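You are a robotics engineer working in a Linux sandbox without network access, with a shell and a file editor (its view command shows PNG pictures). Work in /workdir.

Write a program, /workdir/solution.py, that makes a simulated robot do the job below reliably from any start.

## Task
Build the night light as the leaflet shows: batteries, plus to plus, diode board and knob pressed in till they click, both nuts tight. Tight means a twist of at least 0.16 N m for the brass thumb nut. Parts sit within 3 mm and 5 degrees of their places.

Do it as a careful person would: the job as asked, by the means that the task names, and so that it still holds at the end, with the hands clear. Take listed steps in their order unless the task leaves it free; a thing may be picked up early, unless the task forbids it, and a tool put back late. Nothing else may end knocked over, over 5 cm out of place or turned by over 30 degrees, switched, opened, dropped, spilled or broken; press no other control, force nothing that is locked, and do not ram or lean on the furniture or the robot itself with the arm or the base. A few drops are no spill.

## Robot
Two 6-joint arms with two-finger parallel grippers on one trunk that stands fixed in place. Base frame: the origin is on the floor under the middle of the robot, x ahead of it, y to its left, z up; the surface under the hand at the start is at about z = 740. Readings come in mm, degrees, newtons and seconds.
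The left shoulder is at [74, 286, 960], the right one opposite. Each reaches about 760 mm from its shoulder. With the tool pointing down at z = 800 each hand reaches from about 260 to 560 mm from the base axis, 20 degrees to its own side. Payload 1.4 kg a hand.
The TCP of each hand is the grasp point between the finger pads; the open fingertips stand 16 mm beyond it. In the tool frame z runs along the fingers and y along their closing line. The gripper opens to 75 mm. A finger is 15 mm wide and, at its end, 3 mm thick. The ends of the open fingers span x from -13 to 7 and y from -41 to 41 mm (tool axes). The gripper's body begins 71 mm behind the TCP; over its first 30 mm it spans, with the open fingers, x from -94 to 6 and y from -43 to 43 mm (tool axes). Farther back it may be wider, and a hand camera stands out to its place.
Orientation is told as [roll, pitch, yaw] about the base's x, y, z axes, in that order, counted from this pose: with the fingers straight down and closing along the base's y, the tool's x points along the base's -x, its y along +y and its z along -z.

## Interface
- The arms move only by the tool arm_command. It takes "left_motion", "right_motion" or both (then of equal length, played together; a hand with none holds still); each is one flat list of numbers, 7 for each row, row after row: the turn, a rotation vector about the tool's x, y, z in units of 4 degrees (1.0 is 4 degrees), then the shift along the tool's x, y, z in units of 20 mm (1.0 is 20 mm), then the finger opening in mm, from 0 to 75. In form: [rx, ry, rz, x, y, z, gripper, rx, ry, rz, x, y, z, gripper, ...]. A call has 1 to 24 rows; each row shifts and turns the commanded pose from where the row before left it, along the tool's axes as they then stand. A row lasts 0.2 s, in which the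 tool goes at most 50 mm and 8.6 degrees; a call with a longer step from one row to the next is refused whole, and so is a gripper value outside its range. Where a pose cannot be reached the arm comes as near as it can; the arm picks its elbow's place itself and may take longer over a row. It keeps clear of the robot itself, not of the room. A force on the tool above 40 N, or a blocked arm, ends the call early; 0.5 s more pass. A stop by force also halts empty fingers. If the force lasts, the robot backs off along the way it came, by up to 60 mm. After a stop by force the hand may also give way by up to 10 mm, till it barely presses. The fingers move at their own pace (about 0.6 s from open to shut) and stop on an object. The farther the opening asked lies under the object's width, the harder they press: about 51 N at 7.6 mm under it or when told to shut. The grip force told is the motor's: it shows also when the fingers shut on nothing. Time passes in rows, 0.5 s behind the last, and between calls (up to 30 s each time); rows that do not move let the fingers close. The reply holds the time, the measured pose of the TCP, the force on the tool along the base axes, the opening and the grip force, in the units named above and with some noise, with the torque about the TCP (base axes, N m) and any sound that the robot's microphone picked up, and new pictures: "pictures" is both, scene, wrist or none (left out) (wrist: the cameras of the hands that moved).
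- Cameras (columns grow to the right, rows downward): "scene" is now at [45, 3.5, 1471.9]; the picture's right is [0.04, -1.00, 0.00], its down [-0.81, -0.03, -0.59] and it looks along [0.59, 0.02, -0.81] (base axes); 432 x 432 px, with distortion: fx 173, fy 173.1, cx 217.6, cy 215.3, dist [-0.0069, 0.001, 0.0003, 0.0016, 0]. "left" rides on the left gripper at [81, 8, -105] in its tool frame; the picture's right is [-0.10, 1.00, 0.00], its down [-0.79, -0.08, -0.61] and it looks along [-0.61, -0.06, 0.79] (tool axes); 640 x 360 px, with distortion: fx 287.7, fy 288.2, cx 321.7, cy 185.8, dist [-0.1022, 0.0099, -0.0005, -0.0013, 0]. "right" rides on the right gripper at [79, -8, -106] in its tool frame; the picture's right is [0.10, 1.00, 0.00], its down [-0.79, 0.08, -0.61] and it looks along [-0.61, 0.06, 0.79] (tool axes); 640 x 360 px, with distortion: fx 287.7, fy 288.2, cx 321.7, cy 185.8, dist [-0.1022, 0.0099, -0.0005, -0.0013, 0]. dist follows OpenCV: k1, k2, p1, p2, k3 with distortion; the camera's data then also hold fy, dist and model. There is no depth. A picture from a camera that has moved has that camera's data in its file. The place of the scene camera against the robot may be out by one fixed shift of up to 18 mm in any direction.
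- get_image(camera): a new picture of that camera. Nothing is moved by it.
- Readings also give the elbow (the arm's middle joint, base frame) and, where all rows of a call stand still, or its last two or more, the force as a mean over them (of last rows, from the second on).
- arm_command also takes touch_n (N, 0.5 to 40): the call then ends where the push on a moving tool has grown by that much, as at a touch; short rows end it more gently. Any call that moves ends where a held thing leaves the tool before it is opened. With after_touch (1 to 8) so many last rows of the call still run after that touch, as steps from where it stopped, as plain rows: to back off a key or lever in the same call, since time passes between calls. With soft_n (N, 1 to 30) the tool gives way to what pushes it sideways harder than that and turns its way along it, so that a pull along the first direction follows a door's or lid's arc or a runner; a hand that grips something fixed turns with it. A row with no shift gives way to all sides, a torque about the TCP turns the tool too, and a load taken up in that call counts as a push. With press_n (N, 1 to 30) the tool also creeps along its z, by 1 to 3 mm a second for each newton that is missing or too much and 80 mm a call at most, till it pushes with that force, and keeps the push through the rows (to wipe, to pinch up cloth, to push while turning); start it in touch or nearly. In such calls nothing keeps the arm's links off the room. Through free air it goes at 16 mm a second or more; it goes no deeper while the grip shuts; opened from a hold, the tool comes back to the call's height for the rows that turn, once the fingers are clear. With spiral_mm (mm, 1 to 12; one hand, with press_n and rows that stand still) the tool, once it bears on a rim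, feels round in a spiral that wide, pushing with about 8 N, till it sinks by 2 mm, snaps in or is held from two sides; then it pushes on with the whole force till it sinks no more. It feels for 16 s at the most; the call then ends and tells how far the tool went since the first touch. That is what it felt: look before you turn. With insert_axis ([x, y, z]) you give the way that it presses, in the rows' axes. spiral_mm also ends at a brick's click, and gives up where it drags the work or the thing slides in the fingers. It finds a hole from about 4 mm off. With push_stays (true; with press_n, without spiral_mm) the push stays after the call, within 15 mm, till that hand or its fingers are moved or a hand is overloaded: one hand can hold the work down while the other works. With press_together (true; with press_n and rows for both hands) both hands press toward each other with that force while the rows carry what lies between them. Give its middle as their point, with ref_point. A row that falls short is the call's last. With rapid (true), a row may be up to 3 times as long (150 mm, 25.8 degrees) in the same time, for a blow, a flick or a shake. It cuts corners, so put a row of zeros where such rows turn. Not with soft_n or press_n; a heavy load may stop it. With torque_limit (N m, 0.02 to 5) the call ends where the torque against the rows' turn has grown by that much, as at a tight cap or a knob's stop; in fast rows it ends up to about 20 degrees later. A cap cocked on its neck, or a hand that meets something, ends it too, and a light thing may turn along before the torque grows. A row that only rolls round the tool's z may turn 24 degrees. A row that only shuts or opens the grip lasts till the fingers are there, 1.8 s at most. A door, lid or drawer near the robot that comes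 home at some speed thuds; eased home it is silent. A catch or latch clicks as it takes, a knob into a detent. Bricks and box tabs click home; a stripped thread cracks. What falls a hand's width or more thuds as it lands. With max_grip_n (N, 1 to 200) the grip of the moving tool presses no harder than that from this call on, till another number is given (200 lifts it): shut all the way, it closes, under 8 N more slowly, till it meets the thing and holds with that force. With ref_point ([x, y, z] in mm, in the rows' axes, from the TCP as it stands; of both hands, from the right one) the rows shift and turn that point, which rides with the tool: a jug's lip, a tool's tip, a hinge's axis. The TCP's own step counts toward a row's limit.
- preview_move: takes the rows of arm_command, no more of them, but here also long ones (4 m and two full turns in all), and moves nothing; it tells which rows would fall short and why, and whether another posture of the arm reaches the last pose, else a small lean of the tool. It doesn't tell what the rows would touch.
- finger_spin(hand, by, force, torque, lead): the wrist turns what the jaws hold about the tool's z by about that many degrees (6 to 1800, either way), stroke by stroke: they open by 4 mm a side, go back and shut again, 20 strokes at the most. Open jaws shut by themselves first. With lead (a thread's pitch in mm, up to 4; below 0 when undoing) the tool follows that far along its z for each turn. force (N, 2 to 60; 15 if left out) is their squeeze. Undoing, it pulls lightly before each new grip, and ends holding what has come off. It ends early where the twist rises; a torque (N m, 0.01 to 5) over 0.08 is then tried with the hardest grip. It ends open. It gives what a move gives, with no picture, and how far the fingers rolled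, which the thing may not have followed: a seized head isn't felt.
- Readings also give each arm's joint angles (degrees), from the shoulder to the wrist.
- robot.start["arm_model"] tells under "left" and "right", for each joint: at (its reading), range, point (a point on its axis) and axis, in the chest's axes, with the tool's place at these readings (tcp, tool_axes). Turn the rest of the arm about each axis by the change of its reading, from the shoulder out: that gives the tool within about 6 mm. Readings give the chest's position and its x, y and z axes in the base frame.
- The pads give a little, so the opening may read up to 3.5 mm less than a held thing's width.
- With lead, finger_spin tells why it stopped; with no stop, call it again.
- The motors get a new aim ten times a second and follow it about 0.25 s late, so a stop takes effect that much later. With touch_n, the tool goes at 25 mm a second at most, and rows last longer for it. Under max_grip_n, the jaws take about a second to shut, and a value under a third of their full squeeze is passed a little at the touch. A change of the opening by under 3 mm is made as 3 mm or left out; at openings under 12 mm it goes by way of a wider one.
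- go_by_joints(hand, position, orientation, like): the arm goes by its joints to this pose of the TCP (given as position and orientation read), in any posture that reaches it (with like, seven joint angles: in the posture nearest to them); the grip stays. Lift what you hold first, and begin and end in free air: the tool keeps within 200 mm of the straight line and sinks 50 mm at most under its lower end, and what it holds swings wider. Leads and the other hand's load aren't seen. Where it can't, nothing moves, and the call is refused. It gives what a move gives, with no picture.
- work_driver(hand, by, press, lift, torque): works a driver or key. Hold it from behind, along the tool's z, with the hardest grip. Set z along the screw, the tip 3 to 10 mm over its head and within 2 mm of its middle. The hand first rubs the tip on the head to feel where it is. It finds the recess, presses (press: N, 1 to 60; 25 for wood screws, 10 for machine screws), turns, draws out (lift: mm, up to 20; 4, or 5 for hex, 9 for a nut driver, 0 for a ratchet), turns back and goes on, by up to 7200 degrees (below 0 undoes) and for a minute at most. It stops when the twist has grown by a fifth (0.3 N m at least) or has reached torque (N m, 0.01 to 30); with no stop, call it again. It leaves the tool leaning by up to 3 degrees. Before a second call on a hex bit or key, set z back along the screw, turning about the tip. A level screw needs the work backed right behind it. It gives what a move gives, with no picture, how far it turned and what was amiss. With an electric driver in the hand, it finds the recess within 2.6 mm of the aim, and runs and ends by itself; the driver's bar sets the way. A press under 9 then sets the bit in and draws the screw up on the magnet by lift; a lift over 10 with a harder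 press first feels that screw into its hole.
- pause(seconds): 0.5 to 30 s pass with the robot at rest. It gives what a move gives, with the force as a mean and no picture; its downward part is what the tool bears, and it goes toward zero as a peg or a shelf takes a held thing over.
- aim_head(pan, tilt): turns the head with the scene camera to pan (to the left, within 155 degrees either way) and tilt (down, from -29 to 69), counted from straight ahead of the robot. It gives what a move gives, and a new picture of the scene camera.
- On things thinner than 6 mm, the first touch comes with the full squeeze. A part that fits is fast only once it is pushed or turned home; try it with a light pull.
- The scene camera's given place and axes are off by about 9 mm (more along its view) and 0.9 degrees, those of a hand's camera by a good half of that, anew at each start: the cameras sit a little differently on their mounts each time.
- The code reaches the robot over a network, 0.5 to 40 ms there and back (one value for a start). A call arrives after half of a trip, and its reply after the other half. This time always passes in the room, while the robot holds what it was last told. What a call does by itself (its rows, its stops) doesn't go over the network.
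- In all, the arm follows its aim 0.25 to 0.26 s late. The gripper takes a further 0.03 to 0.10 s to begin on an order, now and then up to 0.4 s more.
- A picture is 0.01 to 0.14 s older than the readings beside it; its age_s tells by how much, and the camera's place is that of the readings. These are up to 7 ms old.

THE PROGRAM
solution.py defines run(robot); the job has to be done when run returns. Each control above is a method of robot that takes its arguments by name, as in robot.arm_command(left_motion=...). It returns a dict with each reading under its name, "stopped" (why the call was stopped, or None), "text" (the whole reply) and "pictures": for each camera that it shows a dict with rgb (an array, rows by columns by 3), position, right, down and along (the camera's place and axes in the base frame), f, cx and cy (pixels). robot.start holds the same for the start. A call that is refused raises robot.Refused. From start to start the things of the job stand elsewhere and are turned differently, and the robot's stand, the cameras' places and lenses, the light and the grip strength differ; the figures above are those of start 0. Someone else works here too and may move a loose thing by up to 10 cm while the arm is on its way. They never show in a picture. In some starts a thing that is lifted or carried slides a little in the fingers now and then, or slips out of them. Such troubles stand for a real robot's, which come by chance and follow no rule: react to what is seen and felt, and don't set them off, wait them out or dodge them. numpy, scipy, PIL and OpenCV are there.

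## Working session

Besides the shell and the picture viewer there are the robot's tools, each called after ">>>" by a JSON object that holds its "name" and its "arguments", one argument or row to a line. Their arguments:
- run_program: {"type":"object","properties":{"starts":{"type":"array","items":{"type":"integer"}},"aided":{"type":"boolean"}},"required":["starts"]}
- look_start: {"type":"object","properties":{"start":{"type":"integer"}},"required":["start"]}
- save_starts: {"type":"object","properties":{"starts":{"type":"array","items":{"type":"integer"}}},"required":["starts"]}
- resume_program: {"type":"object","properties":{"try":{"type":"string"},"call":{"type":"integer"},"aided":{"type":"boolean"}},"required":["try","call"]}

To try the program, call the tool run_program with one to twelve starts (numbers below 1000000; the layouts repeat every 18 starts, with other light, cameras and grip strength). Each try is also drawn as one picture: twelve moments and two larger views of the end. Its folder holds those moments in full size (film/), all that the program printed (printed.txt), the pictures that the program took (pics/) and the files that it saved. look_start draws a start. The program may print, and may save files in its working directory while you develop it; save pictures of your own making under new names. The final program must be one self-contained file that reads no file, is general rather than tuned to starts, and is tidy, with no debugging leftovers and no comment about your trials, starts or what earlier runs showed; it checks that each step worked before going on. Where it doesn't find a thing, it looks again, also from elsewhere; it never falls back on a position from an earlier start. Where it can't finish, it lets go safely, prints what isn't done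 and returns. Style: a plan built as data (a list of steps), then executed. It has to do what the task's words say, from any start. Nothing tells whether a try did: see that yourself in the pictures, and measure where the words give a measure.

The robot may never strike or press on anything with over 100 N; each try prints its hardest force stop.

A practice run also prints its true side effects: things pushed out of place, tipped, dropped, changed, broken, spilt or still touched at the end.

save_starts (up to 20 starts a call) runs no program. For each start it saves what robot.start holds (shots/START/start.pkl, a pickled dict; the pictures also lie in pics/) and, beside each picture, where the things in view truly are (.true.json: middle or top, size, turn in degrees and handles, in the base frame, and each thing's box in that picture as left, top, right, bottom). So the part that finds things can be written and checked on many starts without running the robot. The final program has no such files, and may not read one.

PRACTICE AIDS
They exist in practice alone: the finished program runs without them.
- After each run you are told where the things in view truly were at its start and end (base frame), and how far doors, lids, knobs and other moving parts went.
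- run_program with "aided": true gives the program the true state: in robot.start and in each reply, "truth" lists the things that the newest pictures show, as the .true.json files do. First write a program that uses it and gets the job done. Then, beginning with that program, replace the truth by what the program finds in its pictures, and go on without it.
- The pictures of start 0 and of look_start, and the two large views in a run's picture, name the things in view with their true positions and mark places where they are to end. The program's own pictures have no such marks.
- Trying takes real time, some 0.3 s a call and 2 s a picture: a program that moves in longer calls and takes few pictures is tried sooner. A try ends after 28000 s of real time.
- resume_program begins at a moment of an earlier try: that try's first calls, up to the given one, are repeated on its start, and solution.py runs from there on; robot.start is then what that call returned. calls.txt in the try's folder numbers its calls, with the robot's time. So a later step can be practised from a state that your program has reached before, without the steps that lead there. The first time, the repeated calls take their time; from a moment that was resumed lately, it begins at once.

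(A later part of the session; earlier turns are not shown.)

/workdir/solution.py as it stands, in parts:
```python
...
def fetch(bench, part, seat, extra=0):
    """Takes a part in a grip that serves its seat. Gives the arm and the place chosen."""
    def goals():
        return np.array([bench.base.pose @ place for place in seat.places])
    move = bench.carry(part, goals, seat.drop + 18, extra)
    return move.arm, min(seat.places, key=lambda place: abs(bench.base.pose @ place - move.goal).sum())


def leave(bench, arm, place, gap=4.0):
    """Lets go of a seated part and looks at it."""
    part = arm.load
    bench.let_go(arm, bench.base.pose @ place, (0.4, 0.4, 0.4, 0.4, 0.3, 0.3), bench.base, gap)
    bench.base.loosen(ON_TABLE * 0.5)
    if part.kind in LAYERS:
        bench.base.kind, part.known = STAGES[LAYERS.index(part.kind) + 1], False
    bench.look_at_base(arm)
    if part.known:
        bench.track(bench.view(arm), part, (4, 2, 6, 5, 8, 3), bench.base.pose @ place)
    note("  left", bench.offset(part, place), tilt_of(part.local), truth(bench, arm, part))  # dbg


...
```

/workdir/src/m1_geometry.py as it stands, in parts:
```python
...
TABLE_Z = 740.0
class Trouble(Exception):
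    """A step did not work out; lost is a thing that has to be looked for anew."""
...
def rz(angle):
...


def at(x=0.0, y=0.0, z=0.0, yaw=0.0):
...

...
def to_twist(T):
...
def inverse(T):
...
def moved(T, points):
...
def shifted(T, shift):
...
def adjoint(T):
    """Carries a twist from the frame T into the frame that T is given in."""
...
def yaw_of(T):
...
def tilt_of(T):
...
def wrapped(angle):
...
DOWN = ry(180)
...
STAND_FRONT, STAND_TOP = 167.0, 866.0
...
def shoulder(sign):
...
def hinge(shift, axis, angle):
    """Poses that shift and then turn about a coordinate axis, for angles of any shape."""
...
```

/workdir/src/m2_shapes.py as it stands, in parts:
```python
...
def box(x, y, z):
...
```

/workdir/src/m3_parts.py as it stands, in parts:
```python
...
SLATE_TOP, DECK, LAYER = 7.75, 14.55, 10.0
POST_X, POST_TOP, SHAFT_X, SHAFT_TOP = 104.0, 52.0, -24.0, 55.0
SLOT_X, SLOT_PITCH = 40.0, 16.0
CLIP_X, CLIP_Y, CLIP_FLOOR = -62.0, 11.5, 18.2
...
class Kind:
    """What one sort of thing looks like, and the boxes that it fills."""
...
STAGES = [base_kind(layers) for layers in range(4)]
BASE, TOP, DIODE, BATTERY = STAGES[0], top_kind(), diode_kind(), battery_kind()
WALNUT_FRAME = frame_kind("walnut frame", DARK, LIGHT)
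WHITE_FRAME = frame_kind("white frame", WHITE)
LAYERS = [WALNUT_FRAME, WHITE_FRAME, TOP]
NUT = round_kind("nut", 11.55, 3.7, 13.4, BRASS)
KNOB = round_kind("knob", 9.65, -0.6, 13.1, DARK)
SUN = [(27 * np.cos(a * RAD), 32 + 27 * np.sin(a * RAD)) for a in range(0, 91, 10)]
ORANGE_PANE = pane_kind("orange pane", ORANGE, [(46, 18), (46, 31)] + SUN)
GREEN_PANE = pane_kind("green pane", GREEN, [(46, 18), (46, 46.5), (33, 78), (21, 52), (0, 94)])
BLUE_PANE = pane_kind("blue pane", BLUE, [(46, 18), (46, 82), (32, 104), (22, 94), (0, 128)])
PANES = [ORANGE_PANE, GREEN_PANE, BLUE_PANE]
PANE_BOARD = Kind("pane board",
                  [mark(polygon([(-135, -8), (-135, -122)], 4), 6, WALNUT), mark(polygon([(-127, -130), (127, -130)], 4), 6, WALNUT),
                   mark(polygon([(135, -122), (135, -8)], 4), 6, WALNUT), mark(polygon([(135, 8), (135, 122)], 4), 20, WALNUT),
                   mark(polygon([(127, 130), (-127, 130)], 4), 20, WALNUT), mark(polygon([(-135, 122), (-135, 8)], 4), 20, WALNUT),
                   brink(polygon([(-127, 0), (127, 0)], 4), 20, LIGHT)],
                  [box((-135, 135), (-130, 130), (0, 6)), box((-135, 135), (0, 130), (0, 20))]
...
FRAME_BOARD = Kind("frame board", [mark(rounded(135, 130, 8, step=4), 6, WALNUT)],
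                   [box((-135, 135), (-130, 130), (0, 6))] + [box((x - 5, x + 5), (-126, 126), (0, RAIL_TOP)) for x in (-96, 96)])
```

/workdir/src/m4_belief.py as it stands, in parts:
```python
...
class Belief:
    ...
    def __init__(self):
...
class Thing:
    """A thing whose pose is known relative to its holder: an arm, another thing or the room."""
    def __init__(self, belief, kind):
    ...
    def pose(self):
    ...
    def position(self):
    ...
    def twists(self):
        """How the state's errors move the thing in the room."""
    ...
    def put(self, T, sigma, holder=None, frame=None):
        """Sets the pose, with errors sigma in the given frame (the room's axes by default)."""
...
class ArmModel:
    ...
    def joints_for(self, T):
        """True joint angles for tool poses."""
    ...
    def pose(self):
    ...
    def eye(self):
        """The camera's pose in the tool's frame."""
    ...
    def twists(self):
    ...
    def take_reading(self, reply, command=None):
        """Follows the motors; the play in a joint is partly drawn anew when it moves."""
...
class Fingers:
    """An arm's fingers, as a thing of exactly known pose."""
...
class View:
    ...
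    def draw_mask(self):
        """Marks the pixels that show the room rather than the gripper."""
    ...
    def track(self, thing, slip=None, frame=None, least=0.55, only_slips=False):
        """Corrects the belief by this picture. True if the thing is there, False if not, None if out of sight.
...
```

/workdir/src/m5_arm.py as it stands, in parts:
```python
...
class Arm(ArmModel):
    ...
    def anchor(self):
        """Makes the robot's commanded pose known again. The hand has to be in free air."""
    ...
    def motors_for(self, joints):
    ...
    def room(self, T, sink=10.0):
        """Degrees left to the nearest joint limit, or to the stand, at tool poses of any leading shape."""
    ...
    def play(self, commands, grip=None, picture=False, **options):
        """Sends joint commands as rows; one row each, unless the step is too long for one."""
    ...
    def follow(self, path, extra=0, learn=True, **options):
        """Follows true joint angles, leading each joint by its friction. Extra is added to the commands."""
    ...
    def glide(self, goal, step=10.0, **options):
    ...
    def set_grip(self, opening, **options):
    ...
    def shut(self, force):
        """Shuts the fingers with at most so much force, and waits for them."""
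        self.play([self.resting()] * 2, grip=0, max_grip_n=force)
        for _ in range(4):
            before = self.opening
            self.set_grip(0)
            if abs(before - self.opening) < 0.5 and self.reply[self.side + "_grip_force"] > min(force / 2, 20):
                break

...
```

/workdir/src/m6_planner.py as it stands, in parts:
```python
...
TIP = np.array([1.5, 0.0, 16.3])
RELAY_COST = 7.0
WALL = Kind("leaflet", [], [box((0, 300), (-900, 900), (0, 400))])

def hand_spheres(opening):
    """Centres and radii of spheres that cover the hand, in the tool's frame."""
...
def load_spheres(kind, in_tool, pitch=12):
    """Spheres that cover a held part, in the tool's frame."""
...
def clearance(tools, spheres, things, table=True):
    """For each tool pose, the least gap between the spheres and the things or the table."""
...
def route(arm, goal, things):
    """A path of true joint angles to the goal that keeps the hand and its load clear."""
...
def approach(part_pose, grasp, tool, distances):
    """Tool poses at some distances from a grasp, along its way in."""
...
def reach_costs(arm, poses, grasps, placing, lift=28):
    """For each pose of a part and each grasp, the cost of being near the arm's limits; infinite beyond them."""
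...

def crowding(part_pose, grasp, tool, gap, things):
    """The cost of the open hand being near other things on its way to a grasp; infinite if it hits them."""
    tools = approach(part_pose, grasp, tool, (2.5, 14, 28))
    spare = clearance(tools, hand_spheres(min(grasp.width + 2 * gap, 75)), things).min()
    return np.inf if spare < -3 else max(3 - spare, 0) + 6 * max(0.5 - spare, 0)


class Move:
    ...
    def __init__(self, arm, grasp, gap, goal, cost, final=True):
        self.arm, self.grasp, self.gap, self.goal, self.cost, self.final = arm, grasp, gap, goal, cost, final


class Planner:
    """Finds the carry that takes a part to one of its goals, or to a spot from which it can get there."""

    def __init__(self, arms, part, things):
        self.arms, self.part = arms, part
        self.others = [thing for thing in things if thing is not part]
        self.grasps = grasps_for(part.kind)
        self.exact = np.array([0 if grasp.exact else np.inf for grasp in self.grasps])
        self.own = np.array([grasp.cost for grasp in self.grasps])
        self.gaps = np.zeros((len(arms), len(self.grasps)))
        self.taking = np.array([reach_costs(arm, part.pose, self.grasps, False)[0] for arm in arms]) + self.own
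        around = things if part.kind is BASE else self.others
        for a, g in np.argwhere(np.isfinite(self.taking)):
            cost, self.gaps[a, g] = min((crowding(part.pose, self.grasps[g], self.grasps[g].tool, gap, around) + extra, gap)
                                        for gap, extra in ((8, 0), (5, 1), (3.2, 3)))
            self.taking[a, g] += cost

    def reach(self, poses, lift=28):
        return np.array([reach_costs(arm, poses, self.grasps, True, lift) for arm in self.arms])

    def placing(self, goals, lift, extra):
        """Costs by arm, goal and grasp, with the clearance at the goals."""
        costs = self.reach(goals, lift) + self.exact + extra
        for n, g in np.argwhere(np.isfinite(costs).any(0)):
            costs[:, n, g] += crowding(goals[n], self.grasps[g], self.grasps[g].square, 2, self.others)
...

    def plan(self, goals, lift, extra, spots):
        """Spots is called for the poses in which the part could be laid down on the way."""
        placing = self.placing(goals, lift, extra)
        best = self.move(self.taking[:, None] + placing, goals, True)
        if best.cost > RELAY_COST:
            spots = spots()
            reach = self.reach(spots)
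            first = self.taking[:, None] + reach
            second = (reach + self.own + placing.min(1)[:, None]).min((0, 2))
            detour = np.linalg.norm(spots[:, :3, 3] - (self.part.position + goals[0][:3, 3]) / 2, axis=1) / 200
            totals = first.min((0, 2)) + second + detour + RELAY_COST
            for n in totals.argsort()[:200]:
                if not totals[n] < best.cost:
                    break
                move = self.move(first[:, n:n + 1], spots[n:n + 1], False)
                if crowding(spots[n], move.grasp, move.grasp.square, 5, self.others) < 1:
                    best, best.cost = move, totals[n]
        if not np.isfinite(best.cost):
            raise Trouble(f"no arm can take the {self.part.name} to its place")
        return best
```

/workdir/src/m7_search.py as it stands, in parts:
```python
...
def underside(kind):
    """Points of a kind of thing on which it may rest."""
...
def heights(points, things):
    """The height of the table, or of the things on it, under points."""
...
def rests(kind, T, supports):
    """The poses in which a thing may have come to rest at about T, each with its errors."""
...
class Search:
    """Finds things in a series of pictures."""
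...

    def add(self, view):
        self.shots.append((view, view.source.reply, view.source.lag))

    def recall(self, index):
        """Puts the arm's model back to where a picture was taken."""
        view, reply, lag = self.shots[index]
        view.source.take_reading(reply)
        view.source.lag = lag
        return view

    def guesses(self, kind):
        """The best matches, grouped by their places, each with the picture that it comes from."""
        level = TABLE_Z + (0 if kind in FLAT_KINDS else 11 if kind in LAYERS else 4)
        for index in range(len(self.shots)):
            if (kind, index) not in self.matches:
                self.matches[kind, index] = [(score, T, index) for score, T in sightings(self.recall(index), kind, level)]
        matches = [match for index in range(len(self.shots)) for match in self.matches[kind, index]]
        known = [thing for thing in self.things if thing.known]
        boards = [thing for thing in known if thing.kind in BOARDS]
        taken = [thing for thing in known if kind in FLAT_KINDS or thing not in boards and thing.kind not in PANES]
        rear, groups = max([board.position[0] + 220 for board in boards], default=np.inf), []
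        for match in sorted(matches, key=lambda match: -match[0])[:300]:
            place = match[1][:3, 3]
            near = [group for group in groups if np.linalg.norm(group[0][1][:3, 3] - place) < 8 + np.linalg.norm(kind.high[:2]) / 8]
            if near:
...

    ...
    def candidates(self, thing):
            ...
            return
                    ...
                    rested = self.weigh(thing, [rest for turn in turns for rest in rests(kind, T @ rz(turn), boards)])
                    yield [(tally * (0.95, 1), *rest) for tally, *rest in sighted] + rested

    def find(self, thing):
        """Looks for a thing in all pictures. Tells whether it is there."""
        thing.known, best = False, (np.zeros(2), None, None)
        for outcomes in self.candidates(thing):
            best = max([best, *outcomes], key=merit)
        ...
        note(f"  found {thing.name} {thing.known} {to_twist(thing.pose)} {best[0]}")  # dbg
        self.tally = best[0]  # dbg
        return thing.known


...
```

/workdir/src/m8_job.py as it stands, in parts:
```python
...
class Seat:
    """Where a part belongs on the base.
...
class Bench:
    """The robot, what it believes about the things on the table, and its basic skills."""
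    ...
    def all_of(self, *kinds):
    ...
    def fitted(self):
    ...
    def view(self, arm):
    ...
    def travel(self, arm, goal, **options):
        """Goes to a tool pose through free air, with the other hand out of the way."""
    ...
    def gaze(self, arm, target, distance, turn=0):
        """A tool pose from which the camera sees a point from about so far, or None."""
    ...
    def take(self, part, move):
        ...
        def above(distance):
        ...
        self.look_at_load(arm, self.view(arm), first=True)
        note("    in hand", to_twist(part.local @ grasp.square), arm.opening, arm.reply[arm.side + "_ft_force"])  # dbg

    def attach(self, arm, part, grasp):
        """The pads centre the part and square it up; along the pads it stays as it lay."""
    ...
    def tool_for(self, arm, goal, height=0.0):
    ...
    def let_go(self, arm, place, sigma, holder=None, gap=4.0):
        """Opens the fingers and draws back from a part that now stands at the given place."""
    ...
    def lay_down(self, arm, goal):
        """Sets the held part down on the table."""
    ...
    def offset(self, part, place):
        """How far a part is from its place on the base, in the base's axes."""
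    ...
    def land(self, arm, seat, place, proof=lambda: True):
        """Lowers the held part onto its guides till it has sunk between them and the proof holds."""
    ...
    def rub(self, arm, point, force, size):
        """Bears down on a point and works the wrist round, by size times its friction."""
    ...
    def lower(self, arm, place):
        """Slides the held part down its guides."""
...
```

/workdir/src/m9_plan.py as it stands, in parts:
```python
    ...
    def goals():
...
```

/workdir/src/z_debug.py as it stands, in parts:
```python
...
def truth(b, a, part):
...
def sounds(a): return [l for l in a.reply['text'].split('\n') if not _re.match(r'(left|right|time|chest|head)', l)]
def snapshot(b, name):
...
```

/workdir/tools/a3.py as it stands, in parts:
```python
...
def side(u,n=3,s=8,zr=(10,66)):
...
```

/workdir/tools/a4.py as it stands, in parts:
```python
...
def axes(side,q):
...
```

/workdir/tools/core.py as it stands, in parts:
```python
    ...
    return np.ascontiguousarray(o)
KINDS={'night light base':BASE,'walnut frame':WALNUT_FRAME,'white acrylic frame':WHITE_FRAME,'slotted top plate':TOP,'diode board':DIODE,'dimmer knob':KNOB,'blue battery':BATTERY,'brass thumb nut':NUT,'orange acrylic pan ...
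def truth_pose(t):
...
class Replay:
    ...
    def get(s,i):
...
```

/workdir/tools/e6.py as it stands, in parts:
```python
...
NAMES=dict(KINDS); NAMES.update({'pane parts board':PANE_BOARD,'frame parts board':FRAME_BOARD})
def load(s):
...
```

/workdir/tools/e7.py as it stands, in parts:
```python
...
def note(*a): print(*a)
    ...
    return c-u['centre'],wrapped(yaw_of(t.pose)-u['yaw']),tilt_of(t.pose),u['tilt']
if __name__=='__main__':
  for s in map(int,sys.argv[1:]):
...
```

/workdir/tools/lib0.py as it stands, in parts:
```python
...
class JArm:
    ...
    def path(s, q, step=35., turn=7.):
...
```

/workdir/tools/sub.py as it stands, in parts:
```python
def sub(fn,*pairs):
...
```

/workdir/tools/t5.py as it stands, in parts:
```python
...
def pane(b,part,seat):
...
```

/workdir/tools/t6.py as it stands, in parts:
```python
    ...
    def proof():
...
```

View /tmp/a.png

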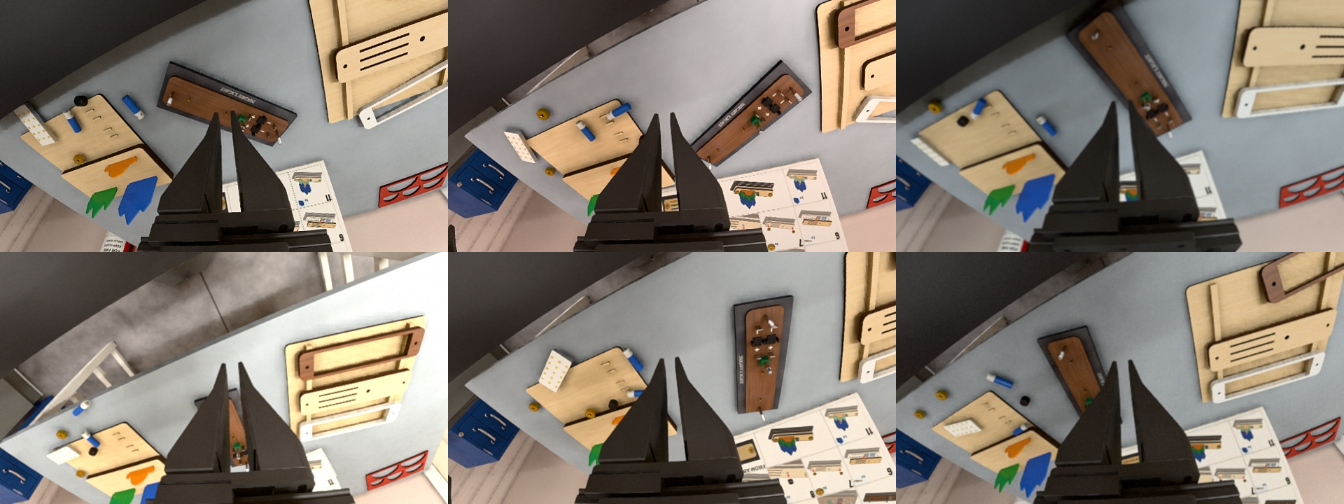

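```bash
cd /workdir
cat > /tmp/p.py <<'E'
import sys; sys.path.insert(0,'tools')
from sub import sub
sub('m7','''        known = [thing for thing in self.things if thing.known]
        boards = [thing for thing in known if thing.kind in BOARDS]
        taken = [thing for thing in known if kind in FLAT_KINDS or thing not in boards and thing.kind not in PANES]
''','''        known = [thing for thing in self.things if thing.known and thing.holder is None]
        boards = [thing for thing in known if thing.kind in BOARDS]
        taken = [thing for thing in known if kind in FLAT_KINDS or thing not in boards and thing.kind not in PANES]
''',
'''                    yield [(tally * (0.95, 1), *rest) for tally, *rest in sighted] + rested
''','''                    uneven = np.ptp(heights(moved(T, underside(kind) * 1.3), boards)) > 0
                    yield rested + [(tally * (0.95, 1), *rest) for tally, *rest in sighted if uneven]
''',
'''    def add(self, view):
        self.shots.append((view, view.source.reply, view.source.lag))
''','''    def add(self, view):
        self.shots.append((view, view.source.reply, view.source.lag))

    def find_all(self, wanted, arms):
        """Looks for several things, and leaves the arms' models at their present readings."""
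        lags = [arm.lag for arm in arms]
        for thing in wanted:
            thing.known = False
        for thing in wanted:
            self.find(thing)
        for arm, lag in zip(arms, lags):
            arm.take_reading(arm.reply)
            arm.lag = lag
''',
'''        """Looks for a thing in all pictures. Tells whether it is there."""
        thing.known, best = False, (np.zeros(2), None, None)
''','''        """Looks for a thing in all pictures; it is known afterwards if it is there."""
        best = np.zeros(2), None, None
''',
'''        self.tally = best[0]  # dbg
        return thing.known
''','''        self.tally = best[0]  # dbg
''')
sub('m6','''WALL = Kind("leaflet", [], [box((0, 300), (-900, 900), (0, 400))])''',
'''WALL = Kind("leaflet", [], [box((25, 300), (-900, 900), (0, 60)), box((60, 300), (-900, 900), (0, 400))])''',
'''    def reach(self, poses, lift=28):
        return np.array([reach_costs(arm, poses, self.grasps, True, lift) for arm in self.arms])

    def placing(self, goals, lift, extra):
        """Costs by arm, goal and grasp, with the clearance at the goals."""
        costs = self.reach(goals, lift) + self.exact + extra
''','''    def reach(self, poses, lift=28, exact=False):
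        """Costs by arm, pose and grasp of holding the part there."""
        usable = np.flatnonzero([grasp.exact or not exact for grasp in self.grasps])
        costs = np.full((len(self.arms), len(poses), len(self.grasps)), np.inf)
        for arm, table in zip(self.arms, costs):
            table[:, usable] = reach_costs(arm, poses, [self.grasps[g] for g in usable], True, lift)
        return costs

    def estimate(self, goals, lift=28):
        """For each goal, roughly the cost of getting the part there, be it in one carry or in two."""
        costs = self.reach(goals, lift, True) + self.turning(goals)
        relay = np.inf if self.part.kind in PANES else RELAY_COST + min(self.taking.min(), 30)
        return (costs + np.minimum(self.taking, self.own + relay)[:, None]).min((0, 2))

    def turning(self, goals):
        """Costs by arm and goal of the strokes that a nut needs there."""
        if self.part.kind is not NUT:
            return 0
        spans = np.array([sweeps(arm, goals)[1] for arm in self.arms])[..., None]
        return np.where(spans >= 60, 1200 / np.maximum(spans, 1) - 5, np.inf)

    def placing(self, goals, lift):
        """Costs by arm, goal and grasp, with the clearance at the goals."""
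        costs = self.reach(goals, lift, True) + self.turning(goals)
''',
'''        self.exact = np.array([0 if grasp.exact else np.inf for grasp in self.grasps])
        self.own = np.array([grasp.cost for grasp in self.grasps])
''','''        self.own = np.array([grasp.cost for grasp in self.grasps])
''',
'''    def plan(self, goals, lift, extra, spots):
        """Spots is called for the poses in which the part could be laid down on the way."""
        placing = self.placing(goals, lift, extra)
''','''    def plan(self, goals, lift, spots):
        """Spots is called for the poses in which the part could be laid down on the way."""
        placing = self.placing(goals, lift)
''',
'''        if best.cost > RELAY_COST:
''','''        if best.cost > RELAY_COST and self.part.kind not in PANES:
''',
'''            self.taking[a, g] += cost
''','''            self.taking[a, g] += cost + sum(failure.likeness(arms[a], self.grasps[g].tool) for failure in failures)
''',
'''    def __init__(self, arms, part, things):
        self.arms, self.part = arms, part
''','''    def __init__(self, arms, part, things, failures=()):
        self.arms, self.part = arms, part
''',
'''        self.arm, self.grasp, self.gap, self.goal, self.cost, self.final = arm, grasp, gap, goal, cost, final
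''','''        self.arm, self.grasp, self.gap, self.goal, self.cost, self.final = arm, grasp, gap, goal, cost, final

    def likeness(self, arm, tool):
        """A cost for taking the part in much the same way again."""
        change = to_twist(inverse(self.grasp.tool) @ tool)
        return 4.0 * (arm is self.arm) * np.exp(-(change ** 2).sum() / 25 ** 2)
''',
'''def crowding(''','''def nut_tool(place, yaws, height=0.0):
    """Tool poses that hold a nut at a height over its place, for places and yaws of any leading shape."""
    return place @ hinge((0, 0, height + 4.5), 2, np.asarray(yaws, float)) @ DOWN @ pose(-TIP)


def sweeps(arm, places, things=()):
    """For each place of a nut, the yaw from which the arm can turn it on, and by how many degrees."""
    yaws = np.arange(0, 360, 10)
    tools = nut_tool(places[:, None], yaws)
    free = arm.room(tools, 25) > 8
    if things:
        free &= clearance(tools, hand_spheres(44), things).reshape(free.shape) > 3
    run, runs = np.zeros(len(places)), []
    for column in np.tile(free, 2).T:
        run = (run + 1) * column
        runs.append(run)
    return np.argmax(runs, 0) * 10.0, np.clip(np.max(runs, 0) - 1, 0, 22) * 10


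def crowding(''')
E
python3 /tmp/p.py; cat tools/sub.py
```

```text
def sub(fn,*pairs):
    fn='/workdir/src/'+fn; import glob; fn=glob.glob(fn+'*')[0]; s=open(fn).read()
    for a,b in zip(pairs[::2],pairs[1::2]):
        assert s.count(a)==1,(fn,s.count(a),a)
        s=s.replace(a,b)
    open(fn,'w').write(s)
```

```bash
cd /workdir; cat > /tmp/p.py <<'E'
import sys; sys.path.insert(0,'tools')
from sub import sub
sub('m1','import itertools\n','import itertools\nfrom typing import Callable, NamedTuple\n')
sub('m4','''    def loosen(self, sigma, frame=None):''','''    def forget(self):
        """Leaves the pose as a mere hint of where to look."""
        self.local, self.holder, self.known = self.pose, None, False

    def loosen(self, sigma, frame=None):''',
'''
    def doubt(self, reference):
        """Standard errors of the pose relative to a reference, in the thing's own axes."""
        A = adjoint(inverse(self.pose)) @ (self.twists() - reference.twists())
        return np.sqrt(np.maximum(np.diag(A @ self.belief.P @ A.T), 0))
''','')
sub('m1','''TABLE_Z = 740.0
''','''TABLE_Z = 740.0
UP = np.array([0.0, 0.0, 1.0])
''')
sub('m5','''        self.heard, self.parked, self.grasp = "", False, None
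''','''        self.heard, self.parked, self.grasp, self.way_out = "", False, None, UP
''',
'''    def resting(self):''','''    def back_out(self):
        """Draws the hand out of whatever it is in."""
        for distance in (50, 30, 15):
            goal = shifted(self.pose, self.way_out * distance)
            if self.room(goal) > 0 and goal[2, 3] < TABLE_Z + 200:
                self.glide(goal, step=7, learn=False)
                break
        self.way_out = UP

    def resting(self):''')
sub('m6','np.array([0.0, 0, 1])','UP')
sub('m7','''        for thing in wanted:
            thing.known = False
''','''        for thing in wanted:
            thing.forget()
''')
sub('m8','''UP = np.array([0.0, 0.0, 1.0])
ON_TABLE = np.array([1, 1, 0.03, 0.01, 0.01, 0.5])
''','''ON_TABLE = np.array([1, 1, 0.03, 0.01, 0.01, 0.5])
# Where the left hand looks over the table from: x, y, yaw and opening. The right one mirrors it.
OUTLOOKS = [(230, 430, 25, 75), (400, 480, 90, 32), (400, 400, 10, 8), (460, 300, 90, 8),
            (460, 300, -90, 8), (380, 110, -90, 8), (380, 120, -15, 8), (230, 130, -20, 8)]
''',
'''        kinds = (BASE, PANE_BOARD, FRAME_BOARD, TOP, WALNUT_FRAME, WHITE_FRAME, ORANGE_PANE, GREEN_PANE, BLUE_PANE,
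                 DIODE, BATTERY, BATTERY, NUT, NUT, KNOB, WALL)
        self.things = [Thing(self.belief, kind) for kind in kinds]
        self.base, self.edge = self.things[0], None
''','''        kinds = (BASE, *BOARDS, TOP, WALNUT_FRAME, WHITE_FRAME, *PANES, DIODE, BATTERY, BATTERY, NUT, NUT, KNOB, WALL)
        self.things = [Thing(self.belief, kind) for kind in kinds]
        self.base, self.wall, self.edge = self.things[0], self.things[-1], None
        self.fitted, self.homes, self.tried = set(), {}, {thing: [] for thing in self.things}
''',
'''    def fitted(self):
        return [thing for thing in self.things if thing.holder is self.base]

''','''    def others(self, part):
        return [thing for thing in self.things if thing is not part]

    def loose(self):
        """The things that still lie about."""
        return [thing for thing in self.others(self.wall) if thing.holder is None]

''',
'''    def look_at_base(self, arm):''','''    def search(self, wanted, outlooks):
        """Looks for things from some outlooks, each a free arm with a tool pose and an opening."""
        search = Search(self.belief, self.things)
        for arm, T, opening in outlooks:
            if not arm.load and arm.room(T) > 0:
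                self.travel(arm, T, grip=opening, picture=True)
                view = self.view(arm)
                if opening > 28:
                    view.track(Fingers(arm))
                    view.draw_mask()
                search.add(view)
        search.find_all(wanted, self.arms)

    def overviews(self, aside):
        """Outlooks over the whole table, or others near them."""
        return [(arm, at(x - 20 * aside, arm.sign * (y - 35 * aside), 950 - 10 * aside, arm.sign * (yaw + 20 * aside)) @ DOWN, opening)
                for arm in self.arms for x, y, yaw, opening in OUTLOOKS]

    def close_views(self, thing):
        """Outlooks on the place where a thing was last."""
        target, outlooks = np.r_[thing.position[:2], TABLE_Z], []
        for arm in sorted(self.arms, key=lambda arm: np.linalg.norm(target - shoulder(arm.sign))):
            poses = [] if arm.load or len(outlooks) > 2 else [self.gaze(arm, target, 290, turn) for turn in (-75, -25, 25, 75)]
            outlooks += [(arm, T, 8) for T in poses if T is not None]
        return outlooks

    def locate(self, wanted):
        """Looks for those of the things that are not known: first where they were, then everywhere."""
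        for aside in (None, 0, 1):
            missing = [thing for thing in wanted if not thing.known]
            if missing and aside is not None:
                self.search(missing, self.overviews(aside))
            elif len(missing) == 1 and missing[0].position.any():
                self.search(missing, self.close_views(missing[0]))

    def measure_table(self):
        """The table is taken to end where the things on it end; the leaflet stands behind them."""
        reaches = [moved(thing.pose, thing.kind.corners)[:, 0] for thing in self.loose() if thing.known]
        self.edge = max(np.min(reaches), STAND_FRONT + 10)
        self.wall.put(at(np.max(reaches), 0, TABLE_Z), np.zeros(6))

    def look_at_base(self, arm):''',
'''        if self.track(view, arm.load, slip, arm.pose @ pose(TIP), 0.5, not first) is False:
            raise Trouble(f"the {arm.load.name} does not sit in the hand as it should", arm.load)
''','''        seen = self.track(view, arm.load, slip, arm.pose @ pose(TIP), 0.5, not first)
        if not arm.holds() or seen is False and arm.load.kind not in PANES:
            raise Trouble(f"the {arm.load.name} does not sit in the hand as it should")
''',
'''        height = TABLE_Z - part.kind.solids[:, 0, 2].min()
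        yaws = (0, 7, 15) if part.kind.spins == 2 else range(0, 360, 30)
        yaws = range(0, 360, 60) if part.kind.spins == 2 else yaws
        spots = np.array([at(x, y, height, yaw) for x in np.arange(self.edge + 25, 540, 25)
                          for y in range(-450, 451, 30) for yaw in yaws])
        corners = np.array(list(itertools.product(*np.array([part.kind.solids[:, 0].min(0), part.kind.solids[:, 1].max(0)]).T)))
        spots = spots[(spots[:, 0, :3] @ corners.T + spots[:, 0, 3:]).min(1) > self.edge + 12]
        others = [thing for thing in self.things if thing is not part]
        spheres = load_spheres(part.kind, np.eye(4), 25)
        spots = spots[clearance(spots, spheres, others, table=False) > 18]
''','''        kind, others = part.kind, [thing for thing in self.others(part) if thing.holder is not part]
        front = self.edge + (0 if part is self.base else 12)
        spots = np.array([at(x, y, TABLE_Z - kind.low[2], yaw) for x in np.arange(front + kind.high[1] + 1, 540, 25)
                          for y in range(-450, 451, 25) for yaw in range(0, 360, 60 if kind.spins == 2 else 30)])
        spots = spots[(spots[:, 0, :3] @ kind.corners.T + spots[:, 0, 3:]).min(1) > front]
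        spheres = load_spheres(kind.solids[:1] if part is self.base else kind.solids, np.eye(4), 25)
        spots = spots[clearance(spots, spheres, others, table=False) > 18]
''',
'''        self.travel(arm, above(45 if''','''        self.tried[part].append(move)
        self.homes.setdefault(part, part.pose)
        self.travel(arm, above(45 if''',
'''            before = part.pose
''','''            before, arm.way_out = part.pose, part.pose[:3, :3] @ grasp.away
''',
'''        if abs(arm.opening - grasp.width + 1) > 3 + abs(grasp.lean) / 5:
            raise Trouble(f"the fingers have not closed on the {part.name}", part)
        self.attach(arm, part, grasp)
        arm.glide(shifted(arm.pose, part.pose[:3, :3] @ grasp.away * 26), step=7, picture=True)
''','''        arm.grasp = grasp
        if not arm.holds():
            raise Trouble(f"the fingers have not closed on the {part.name}", part)
        self.attach(arm, part, grasp)
        arm.glide(shifted(arm.pose, arm.way_out * 26), step=7, picture=True)
        arm.way_out = UP
''',
'''        arm.load, arm.grasp = part, grasp
''','''        arm.load = part
''',
'''        place = at(*part.position[:2], goal[2, 3], yaw_of(part.pose))
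        self.let_go(arm, place, ON_TABLE * 2 + (0, 0, 0.3, 0, 0, 0), gap=6)
        self.track(self.view(arm), part, ON_TABLE * 8)

    def carry(self, part, goals, lift=28, extra=0):''','''        place = at(*part.position[:2], goal[2, 3], yaw_of(part.pose))
        self.let_go(arm, place, ON_TABLE * 2 + (0, 0, 0.3, 0, 0, 0), gap=6)
        if not self.track(self.view(arm), part, ON_TABLE * 8):
            raise Trouble(f"the {part.name} does not lie where it was put", part)

    def put_aside(self, arm):
        """Lays the held part down nearby; a pane goes back into its holder."""
        part, grasp = arm.load, arm.grasp
        if part.kind in PANES:
            return self.lay_down(arm, self.homes[part])
        spots = self.spots(part)
        costs = reach_costs(arm, spots, [grasp], True)[:, 0] + np.linalg.norm(spots[:, :3, 3] - part.position, axis=1) / 100
        for n in costs.argsort():
            if np.isfinite(costs[n]) and crowding(spots[n], grasp, grasp.square, 5, self.others(part)) < 1:
                return self.lay_down(arm, spots[n])
        raise Trouble(f"there is no room for the {part.name}")

    def free(self, arm):
        """After a mishap, gets a hand clear of what it touches and checks that it still has its load."""
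        if arm.load and not arm.holds():
            arm.load.forget()
            arm.load = None
        if not arm.load and not arm.grip:
            arm.set_grip(arm.opening + 8)
        if not arm.parked:
            arm.back_out()

    def planner(self, part):
        return Planner(self.arms, part, self.things, self.tried[part])

    def carry(self, part, goals, lift=28):''',
'''Planner(self.arms, part, self.things).plan(goals(), lift, extra, lambda: self.spots(part))''','''self.planner(part).plan(goals(), lift, lambda: self.spots(part))''',
'''            self.lay_down(move.arm, move.goal)
''','''            self.lay_down(move.arm, move.goal)
            self.tried[part].pop()
''',
'''        self.travel(arm, self.tool_for(arm, self.base.pose @ place, seat.drop + 18), picture=True)
        self.look_at_base(arm)
''','''        self.travel(arm, self.tool_for(arm, self.base.pose @ place, seat.drop + 18), picture=True)
        self.look_at_base(arm)
        arm.heard = ""
''',
'''            if height() < -seat.catch and np.linalg.norm(self.offset(part, place)[:2]) < 7 and proof():
                return
            arm.glide(shifted(arm.pose, UP * 9), step=5, learn=False)
''','''            if height() < -seat.catch and np.linalg.norm(self.offset(part, place)[:2]) < 7 and proof():
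                return
            arm.glide(shifted(arm.pose, UP * max(9, 6 - height())), step=5, learn=False)
            if arm.adrift:
                arm.anchor()
''',
'''        """Slides the held part down its guides."""
        for _ in range(4):
            height = self.offset(arm.load, place)[2]
            if height < 1.5:
                break
            arm.glide(self.tool_for(arm, self.base.pose @ place, max(height - 22, -3)), step=4, learn=False)
            note("    lowered", self.offset(arm.load, place), arm.reply[arm.side + "_ft_force"])  # dbg

    def press(self, arm, point, forces):
        """Bears down on a point with growing force till it clicks. Tells whether it did."""
        arm.heard = ""
        for force in forces:
            push = arm.bearing(arm.joints, point, -UP * force)
            lead = arm.friction * np.clip(push / 1.5, -1, 1)
            start, end = arm.command, arm.resting() + push + lead * (0, 1, 0, 0, 0, 0)
            arm.play([*np.linspace(start, end, 4)[1:], end])
            note("    press", force, arm.reply[arm.side + "_ft_force"], arm.pose[:3, 3], sounds(arm))  # dbg
            if "snap" in arm.heard:
                break
''','''        """Slides the held part down its guides. Tells whether it has got to its place."""
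        for count in range(5):
            height = self.offset(arm.load, place)[2]
            if height < 1.5:
                return True
            if count > 2:
                self.rub(arm, arm.load.position, 6, 1.6)
            else:
                arm.glide(self.tool_for(arm, self.base.pose @ place, max(height - 22, -3)), step=4, learn=False)
            note("    lowered", self.offset(arm.load, place), arm.reply[arm.side + "_ft_force"])  # dbg
        self.look_at_base(arm)
        return self.offset(arm.load, place)[2] < 2.5

    def press(self, arm, point):
        """Bears down on a point with growing force till it clicks. Tells whether it did."""
        for force in (4, 8, 12, 17, 22, 27, 32):
            push = arm.bearing(arm.joints, point, -UP * force)
            lead = arm.friction * np.clip(push / 1.5, -1, 1)
            start, end = arm.command, arm.resting() + push + lead * (0, 1, 0, 0, 0, 0)
            with contextlib.suppress(Trouble):
                arm.play([*np.linspace(start, end, 4)[1:], end])
            note("    press", force, arm.reply[arm.side + "_ft_force"], arm.pose[:3, 3], sounds(arm))  # dbg
            if "snap" in arm.heard or arm.adrift or np.linalg.norm(arm.reply[arm.side + "_ft_force"]) > 34:
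                break
''')
sub('m5','''    def bearing(self, joints, point, force):''','''    def holds(self):
        """Whether the shut fingers stand as far apart as the last grasp should leave them."""
        return abs(self.opening - self.grasp.width + 1) < min(3 + abs(self.grasp.lean) / 5, self.opening + 1)

    def bearing(self, joints, point, force):''')
sub('m3','''        self.low, self.high = self.solids[:, 0].min(0), self.solids[:, 1].max(0)
''','''        self.low, self.high = self.solids[:, 0].min(0), self.solids[:, 1].max(0)
        self.corners = np.array(list(itertools.product(*zip(self.low, self.high))))
''')
sub('m6','''def load_spheres(kind, in_tool, pitch=12):
    """Spheres that cover a held part, in the tool's frame."""
    spheres = []
    for low, high in kind.solids:''','''def load_spheres(solids, in_tool, pitch=12):
    """Spheres that cover the boxes of a held part, in the tool's frame."""
    spheres = []
    for low, high in solids:''',
'load_spheres(arm.load.kind, arm.load.local)]','load_spheres(arm.load.kind.solids, arm.load.local)]',
'''    things = [thing for thing in things if thing is not arm.load]
''','''        things = [thing for thing in things if arm.load not in (thing, thing.holder)]
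''',
'''    if kind is BASE:
        return [Grasp''','''    if kind in STAGES:
        return [Grasp''',
'''        around = things if part.kind is BASE else self.others
''','''        around = things if part.kind in STAGES else self.others
''',
'''            solids = thing.kind.solids
            near = (np.maximum(solids[:, 0].min(0) - local, local - solids[:, 1].max(0)).max(-1) < spheres[:, 3] + 30)
''','''            solids = thing.kind.solids
            near = np.maximum(thing.kind.low - local, local - thing.kind.high).max(-1) < spheres[:, 3] + 30
''')
sub('m5','self.load.kind is BASE:','self.load.kind in STAGES:')
E
python3 /tmp/p.py
cat > src/m9_plan.py <<'E'


# ------------------------------------------------------------------- steps

MOVING_COST = 9.0
THREAD, TIGHT = 6.5, 0.22


def fetch(bench, part, seat):
    """Takes a part in a grip that serves its seat. Gives the arm and the place chosen."""
    def goals():
        return bench.base.pose @ seat.places
    if part.holder in bench.arms:
        arm = part.holder
        costs = reach_costs(arm, goals(), [arm.grasp], True, seat.drop + 18)[:, 0]
        if arm.grasp.exact and np.isfinite(costs.min()):
            return arm, seat.places[costs.argmin()]
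        bench.put_aside(arm)
    move = bench.carry(part, goals, seat.drop + 18)
    return move.arm, seat.places[abs(goals() - move.goal).sum((1, 2)).argmin()]


def leave(bench, arm, place, gap=4.0):
    """Lets go of a seated part and looks at it."""
    part = arm.load
    bench.fitted.add(part)
    if part.kind in LAYERS:
        bench.base.kind = STAGES[LAYERS.index(part.kind) + 1]
    bench.let_go(arm, bench.base.pose @ place, (0.4, 0.4, 0.4, 0.4, 0.3, 0.3), bench.base, gap)
    part.known = part.kind not in LAYERS
    bench.base.loosen(ON_TABLE * 0.5)
    bench.look_at_base(arm)
    if part.known:
        bench.track(bench.view(arm), part, (4, 2, 6, 5, 8, 3), bench.base.pose @ place)
    note("  left", bench.offset(part, place), tilt_of(part.local), truth(bench, arm, part))  # dbg


def stack(bench, part, seat):
    """Lowers a part over its posts or into its slot."""
    arm, place = fetch(bench, part, seat)
    bench.land(arm, seat, place, lambda: bench.lower(arm, place))
    leave(bench, arm, place)


def click_in(bench, part, seat):
    """Presses a part into its place till it clicks."""
    arm, place = fetch(bench, part, seat)
    bench.land(arm, seat, place, lambda: bench.press(arm, (bench.base.pose @ place)[:3, 3]))
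    leave(bench, arm, place, 2 if part.kind is BATTERY else 4)


class Spindle:
    """One hand's strokes about a post. A nut goes down as the yaw falls."""

    def __init__(self, bench, arm, nut, seat):
        self.bench, self.arm, self.nut, self.place = bench, arm, nut, seat.places[0]
        (self.start,), (self.span,) = sweeps(arm, self.axis[None], bench.others(nut))

    @property
    def axis(self):
        return self.bench.base.pose @ self.place

    @property
    def yaw(self):
        middle = self.start - self.span / 2
        return middle + wrapped(yaw_of(inverse(self.axis) @ self.arm.pose @ DOWN) - middle)

    def swing(self, goal, height, force, step, **options):
        """Turns the hand about the post, bearing down with a force."""
        arm, yaws = self.arm, np.linspace(self.yaw, goal, int(abs(goal - self.yaw) / step) + 2)[1:]
        path = arm.joints_for(nut_tool(self.axis, yaws, height))
        if not np.isfinite(path).all():
            raise Trouble("the nut has got out of reach")
        arm.follow(path, np.array([arm.bearing(q, self.axis[:3, 3], -UP * force) for q in path]), False, rapid=True, **options)

    def takes_thread(self):
        """Gives the held nut a first stroke and a light pull. Tells whether it stays on."""
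        arm = self.arm
        self.swing(self.start - self.span, THREAD - 0.5, 2.5, 12)
        before = arm.pose[2, 3]
        arm.play([arm.resting() + arm.bearing(arm.joints, self.axis[:3, 3], UP * 3.5) - arm.friction * (0, 1, 0, 0, 0, 0)] * 3)
        note("    pull", arm.pose[2, 3] - before, self.span, truth(self.bench, arm, self.nut))  # dbg
        if arm.pose[2, 3] - before < 3:
            return True
        self.swing(self.start, THREAD + 10, 0, 12)
        return False

    def stroke(self, torque):
        """Goes back with open fingers, grips the nut and turns it. Tells whether the torque was reached."""
        arm, height = self.arm, self.bench.offset(self.nut, self.place)[2]
        arm.play([arm.resting()] * 2, grip=42)
        if arm.adrift:
            arm.anchor()
        self.swing(self.start, max(height, 0), 0, 22, picture=True)
        self.bench.base.loosen(ON_TABLE * 0.4)
        self.bench.look_at_base(arm)
        arm.shut(200)
        if abs(arm.opening - 23) > 3:
            raise Trouble("the nut is not on its post", self.nut)
        before = self.yaw
        try:
            self.swing(self.start - self.span, max(height, 0) - 0.3, 1, 16 if height > 1 else 10, torque_limit=torque)
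        except Trouble:
            if "torque" not in (arm.reply["stopped"] or ""):
                raise
        self.nut.local = shifted(self.place, UP * (height - (before - self.yaw) / 360))
        note(f"    stroke {before - self.yaw:.0f} h {height:.1f} {arm.adrift}", to_twist(inverse(self.axis) @ arm.pose @ DOWN)[:3], arm.reply[arm.side + "_ft_force"], arm.reply[arm.side + "_torque"], arm.opening, arm.reply[arm.side + "_grip_force"], sounds(arm))  # dbg
        return arm.adrift


def screw_on(bench, nut, seat):
    """Starts a nut on its post and turns it down till two strokes in a row have met the torque."""
    if nut.holder is bench.base:
        spindle = max((Spindle(bench, arm, nut, seat) for arm in bench.arms), key=lambda spindle: spindle.span)
        arm, height = spindle.arm, max(bench.offset(nut, spindle.place)[2], 0)
        bench.travel(arm, nut_tool(spindle.axis, spindle.start, height + 25), grip=42, picture=True)
        bench.look_at_base(arm)
        arm.glide(nut_tool(spindle.axis, spindle.start, height), step=6)
    else:
        arm = fetch(bench, nut, seat)[0]
        spindle = Spindle(bench, arm, nut, seat)
        turn = yaw_of(inverse(spindle.axis) @ nut_tool(spindle.axis, spindle.start) @ nut.local)
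        bench.land(arm, seat, spindle.place @ rz(turn), spindle.takes_thread)
        nut.put(shifted(spindle.axis, UP * THREAD), np.full(6, 0.01), bench.base)
        arm.load = None
    stops = 0
    while stops < 2:
        height = bench.offset(nut, spindle.place)[2]
        if height < -4:
            raise Trouble("the nut does not get tight")
        stops = stops + 1 if spindle.stroke(TIGHT if height > -1.5 else 0.18) else 0
    arm.set_grip(42)
    if bench.offset(nut, spindle.place)[2] > 2:
        raise Trouble("the nut jams on its way")
    nut.local = spindle.place
    bench.fitted.add(nut)
    arm.glide(shifted(arm.pose, UP * 26), step=7, learn=False, picture=True)
    bench.look_at_base(arm)
    note("  left", truth(bench, arm, nut))  # dbg


def choose_station(bench, steps):
    """The pose of the base that serves the steps ahead best, or None if it is as good where it stands."""
    base = bench.base
    stations = np.r_[base.pose[None], bench.spots(base)]
    moving = bench.planner(base).estimate(stations) + MOVING_COST
    moving[0] = 0
    standing = [pane for pane in bench.all_of(*PANES) if pane.known]
    cramped = np.maximum(30 - clearance(stations, np.array([(x, 0, 70, 75) for x in (-POST_X, 0, POST_X)]), standing, False), 0) / 15
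    ahead = 0
    for step in reversed(steps):
        part = step.part(bench)
        if part.known and part.holder is None:
            planner, places = bench.planner(part), step.seat.places[:1 if part.kind is NUT else None:3 if part.kind is KNOB else 1]
            costs = np.min([planner.estimate(stations @ place, step.seat.drop + 18) for place in places], 0)
            here = ahead + np.minimum(costs, 60) + cramped
            note(f"    station {part.name} now {costs[0]:.1f} best {costs.min():.1f}")  # dbg
            ahead = here if step is steps[0] or step.kind in PANES[1:] else np.minimum(here, here.min() + MOVING_COST + 4)
    best = np.argmin(moving + ahead)
    note(f"  station {len(stations)} {to_twist(stations[best])} {(moving + ahead)[[0, best]]}")  # dbg
    return stations[best] if best else None


def bring_base_within_reach(bench, steps):
    station = choose_station(bench, steps)
    if station is not None:
        move = bench.carry(bench.base, lambda: station[None])
        bench.lay_down(move.arm, station)
        bench.tried[bench.base].pop()


# -------------------------------------------------------------------- plan

class Step(NamedTuple):
    text: str
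    action: Callable
    kind: Kind
    number: int
    seat: Seat

    def part(self, bench):
        return bench.all_of(self.kind)[self.number]


def seat_of_battery(y):
    return Seat(at(CLIP_X, y, CLIP_FLOOR + 7), (0,), 10.3, [(-25, 0, -7), (25, 0, -7)], 1.8)


def seat_of_layer(count, turns, top=POST_TOP):
    return Seat(at(z=DECK + count * LAYER), turns, top - DECK - count * LAYER, [(-POST_X, 0, 0), (POST_X, 0, 0)], top - POST_TOP + 3)


def seat_of_nut(x):
    return Seat(at(x, 0, DECK + 3 * LAYER), range(0, 360, 30), POST_TOP - DECK - 3 * LAYER, [(0, 0, 0)], -1.5, 2)


def seat_of_pane(y):
    return Seat(at(SLOT_X, y, DECK + 3 * LAYER - 18), (0,), 18, [(-39, 0, 0), (39, 0, 0)])


PLAN = [
    Step("first battery, plus to plus", click_in, BATTERY, 0, seat_of_battery(CLIP_Y)),
    Step("second battery, plus to plus", click_in, BATTERY, 1, seat_of_battery(-CLIP_Y)),
    Step("diode board", click_in, DIODE, 0, Seat(at(SLOT_X, 0, DECK), (0, 180), 8.5, [(-35, 0, 0), (35, 0, 0)], force=6)),
    Step("walnut frame", stack, WALNUT_FRAME, 0, seat_of_layer(0, (0, 180))),
    Step("white frame", stack, WHITE_FRAME, 0, seat_of_layer(1, (0, 180))),
    Step("top plate", stack, TOP, 0, seat_of_layer(2, (0,), SHAFT_TOP)),
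    Step("first nut", screw_on, NUT, 0, seat_of_nut(POST_X)),
    Step("second nut", screw_on, NUT, 1, seat_of_nut(-POST_X)),
    Step("knob", click_in, KNOB, 0, Seat(at(SHAFT_X, 0, 45.5), range(0, 360, 30), 9.5, [(0, 0, 0)])),
    Step("orange pane", stack, ORANGE_PANE, 0, seat_of_pane(-SLOT_PITCH)),
    Step("green pane", stack, GREEN_PANE, 0, seat_of_pane(0)),
    Step("blue pane", stack, BLUE_PANE, 0, seat_of_pane(SLOT_PITCH)),
]
TRIES = 7


def recover(bench, trouble, part, thorough):
    """Gets the hands clear after a mishap, and finds again what may have moved."""
    for arm in bench.arms:
        bench.free(arm)
    lost = getattr(trouble, "lost", None)
    if lost:
        lost.forget()
    for arm in bench.arms:
        if arm.load and arm.load.kind not in PANES and (lost is not bench.base or thorough):
            bench.locate([bench.base])
            bench.put_aside(arm)
    if thorough:
        for thing in bench.loose():
            thing.forget()
        bench.locate(bench.loose())


def execute(bench, steps):
    """Does the first of the steps, trying anew after mishaps. Tells whether it is done."""
    step, trouble = steps[0], None
    part = step.part(bench)
    for count in range(TRIES):
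        try:
            note(f"== {step.text} try {count} call {bench.robot.n} t {max(arm.reply['time_s'] for arm in bench.arms):.0f}")  # dbg
            if trouble:
                recover(bench, trouble, part, thorough=count % 3 == 0)
            if part in bench.fitted:
                return True
            if bench.edge is None:
                bench.locate(bench.loose())
            bench.locate([bench.base, part])
            if not (bench.base.known and part.known):
                raise Trouble(f"the {part.name if bench.base.known else 'base'} is nowhere to be seen")
            if bench.edge is None:
                bench.measure_table()
            if step.kind not in PANES[1:] and not any(arm.load for arm in bench.arms):
                bring_base_within_reach(bench, steps)
            step.action(bench, part, step.seat)
            snapshot(bench, step.text)  # dbg
            return True
        except (Trouble, bench.robot.Refused) as mishap:
            trouble = mishap
            print(f"{step.text}: {trouble}")
            note(f"TROUBLE call {bench.robot.n}: {trouble}")  # dbg
    return part in bench.fitted


def withdraw(bench):
    """Lays down whatever is still held and takes the hands away."""
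    for arm in bench.arms:
        for action in (bench.free, bench.put_aside, bench.park):
            with contextlib.suppress(Trouble, bench.robot.Refused):
                if arm.load if action == bench.put_aside else not arm.parked:
                    action(arm)


def run(robot):
    bench, steps = Bench(robot), list(PLAN)
    while steps and execute(bench, steps):
        steps.pop(0)
    withdraw(bench)
    print("Not done: " + "; ".join(step.text for step in steps) if steps else "The night light is built.")
E
python3 - <<'E'
import sys; sys.path.insert(0,'/workdir/tools')
from sub import sub
sub('m8','''        self.places, self.guides = [place @ rz(turn) for turn in turns], np.array(guides, float)''','''        self.places, self.guides = np.array([place @ rz(turn) for turn in turns]), np.array(guides, float)''')
E
cat > tools/dry.py <<'E'
# planner-only dry run: parts are teleported
from e7 import *
import core
def setup(s):
    b,shots,tr=load(s); last={}
    for t in tr:
        x=[x for x in b.all_of(NAMES[t['name']]) if not x.known]
        if not x: continue
        x=x[0]; T=truth_pose(t); tl=t.get('tilt',0) if x.kind is not BATTERY else 0
        x.put(T,np.ones(6)); last[x]=tl
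    boards=b.all_of(*BOARDS)
    for x,tl in last.items():
        if tl>3:
            T=min(rests(x.kind,x.pose,boards),key=lambda r:abs(tilt_of(r[0])-tl))[0]; x.put(T,np.ones(6))
    b.measure_table(); return b
def teleport(b,part,goals,lift):
    out=''
    for _ in range(3):
        m=b.planner(part).plan(goals(),lift,lambda:b.spots(part)); a=m.arm; g=m.grasp
        out+=f' {a.side[0]}{m.cost:.0f}'+('' if m.final else '>')
        T=approach(part.pose,g,g.tool,[28])[0]
        try:
            a.motors=a.joints_for(at(270,a.sign*420,950,a.sign*30)@DOWN); a.opening=a.grip=max(45,g.width+2*m.gap); route(a,a.joints_for(T),b.things)
            a.motors=a.motors_for(a.joints_for(T)); a.opening=a.grip=g.width; part.put(a.pose@inverse(g.square),np.ones(6),a); a.load=part
            route(a,a.joints_for(shifted(m.goal,UP*lift)@g.square),b.things)
        except Trouble as e: out+='[ROUTE]'
        a.load=None; part.put(m.goal,np.ones(6))
        if m.final: return out,m
def dry(b):
    line=''; steps=list(PLAN)
    while steps:
        st=steps[0]; part=st.part(b)
        try:
            if st.kind not in PANES[1:]:
                S=choose_station(b,steps)
                if S is not None: line+=f' | BASE({S[0,3]:.0f},{S[1,3]:.0f},{yaw_of(S):.0f})'+teleport(b,b.base,lambda:S[None],28)[0]
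            o,m=teleport(b,part,lambda:b.base.pose@st.seat.places,st.seat.drop+18); line+=' | '+part.name[:3]+o
            if part.kind is NUT: line+=f'/{Spindle(b,m.arm,part,st.seat).span:.0f}'
        except Trouble as e: line+=f' | {part.name} FAIL {e}'; part.put(b.base.pose@st.seat.places[0],np.ones(6))
        part.put(part.pose,np.ones(6),b.base)
        if part.kind in LAYERS: b.base.kind=STAGES[LAYERS.index(part.kind)+1]; part.known=False
        steps.pop(0)
    return line
if __name__=='__main__':
  for s in map(int,sys.argv[1:]):
    f=open(f'/workdir/fits/dry{s}.txt','w'); core.note=lambda *a:print(*a,file=f,flush=True)
    t0=time.time(); b=setup(s); print(s,dry(b),'%.0fs'%(time.time()-t0),flush=True)
E
timeout 550 python3 tools/dry.py 17 7; cat tools/all.sh
```

```text
17  | BASE(390,-25,150) l0 | bat r15 | bat r2 | dio r0 | wal l1 | whi l1 | top l1 | nut r0/220 | nut r0/220 | kno l0 | ora r0 | gre r0 | blu r0 85s
7  | bat l2 | bat l2 | dio l6 | wal l1 | whi l20> l1 | top l1 | BASE(389,-450,90) l12> r2 | nut r0/220 | nut r0/220 | kno r0 | ora r1 | gre r4 | blu r8 85s
#!/bin/bash
# all.sh script : run on 18 layouts in two processes
cd /workdir; export OMP_NUM_THREADS=1 OPENBLAS_NUM_THREADS=1
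python3 $1 0 2 4 6 8 10 12 14 16 > /tmp/a.txt 2>&1 &
python3 $1 1 3 5 7 9 11 13 15 17 > /tmp/b.txt 2>&1; wait; cat /tmp/a.txt /tmp/b.txt | sort -n -s
```

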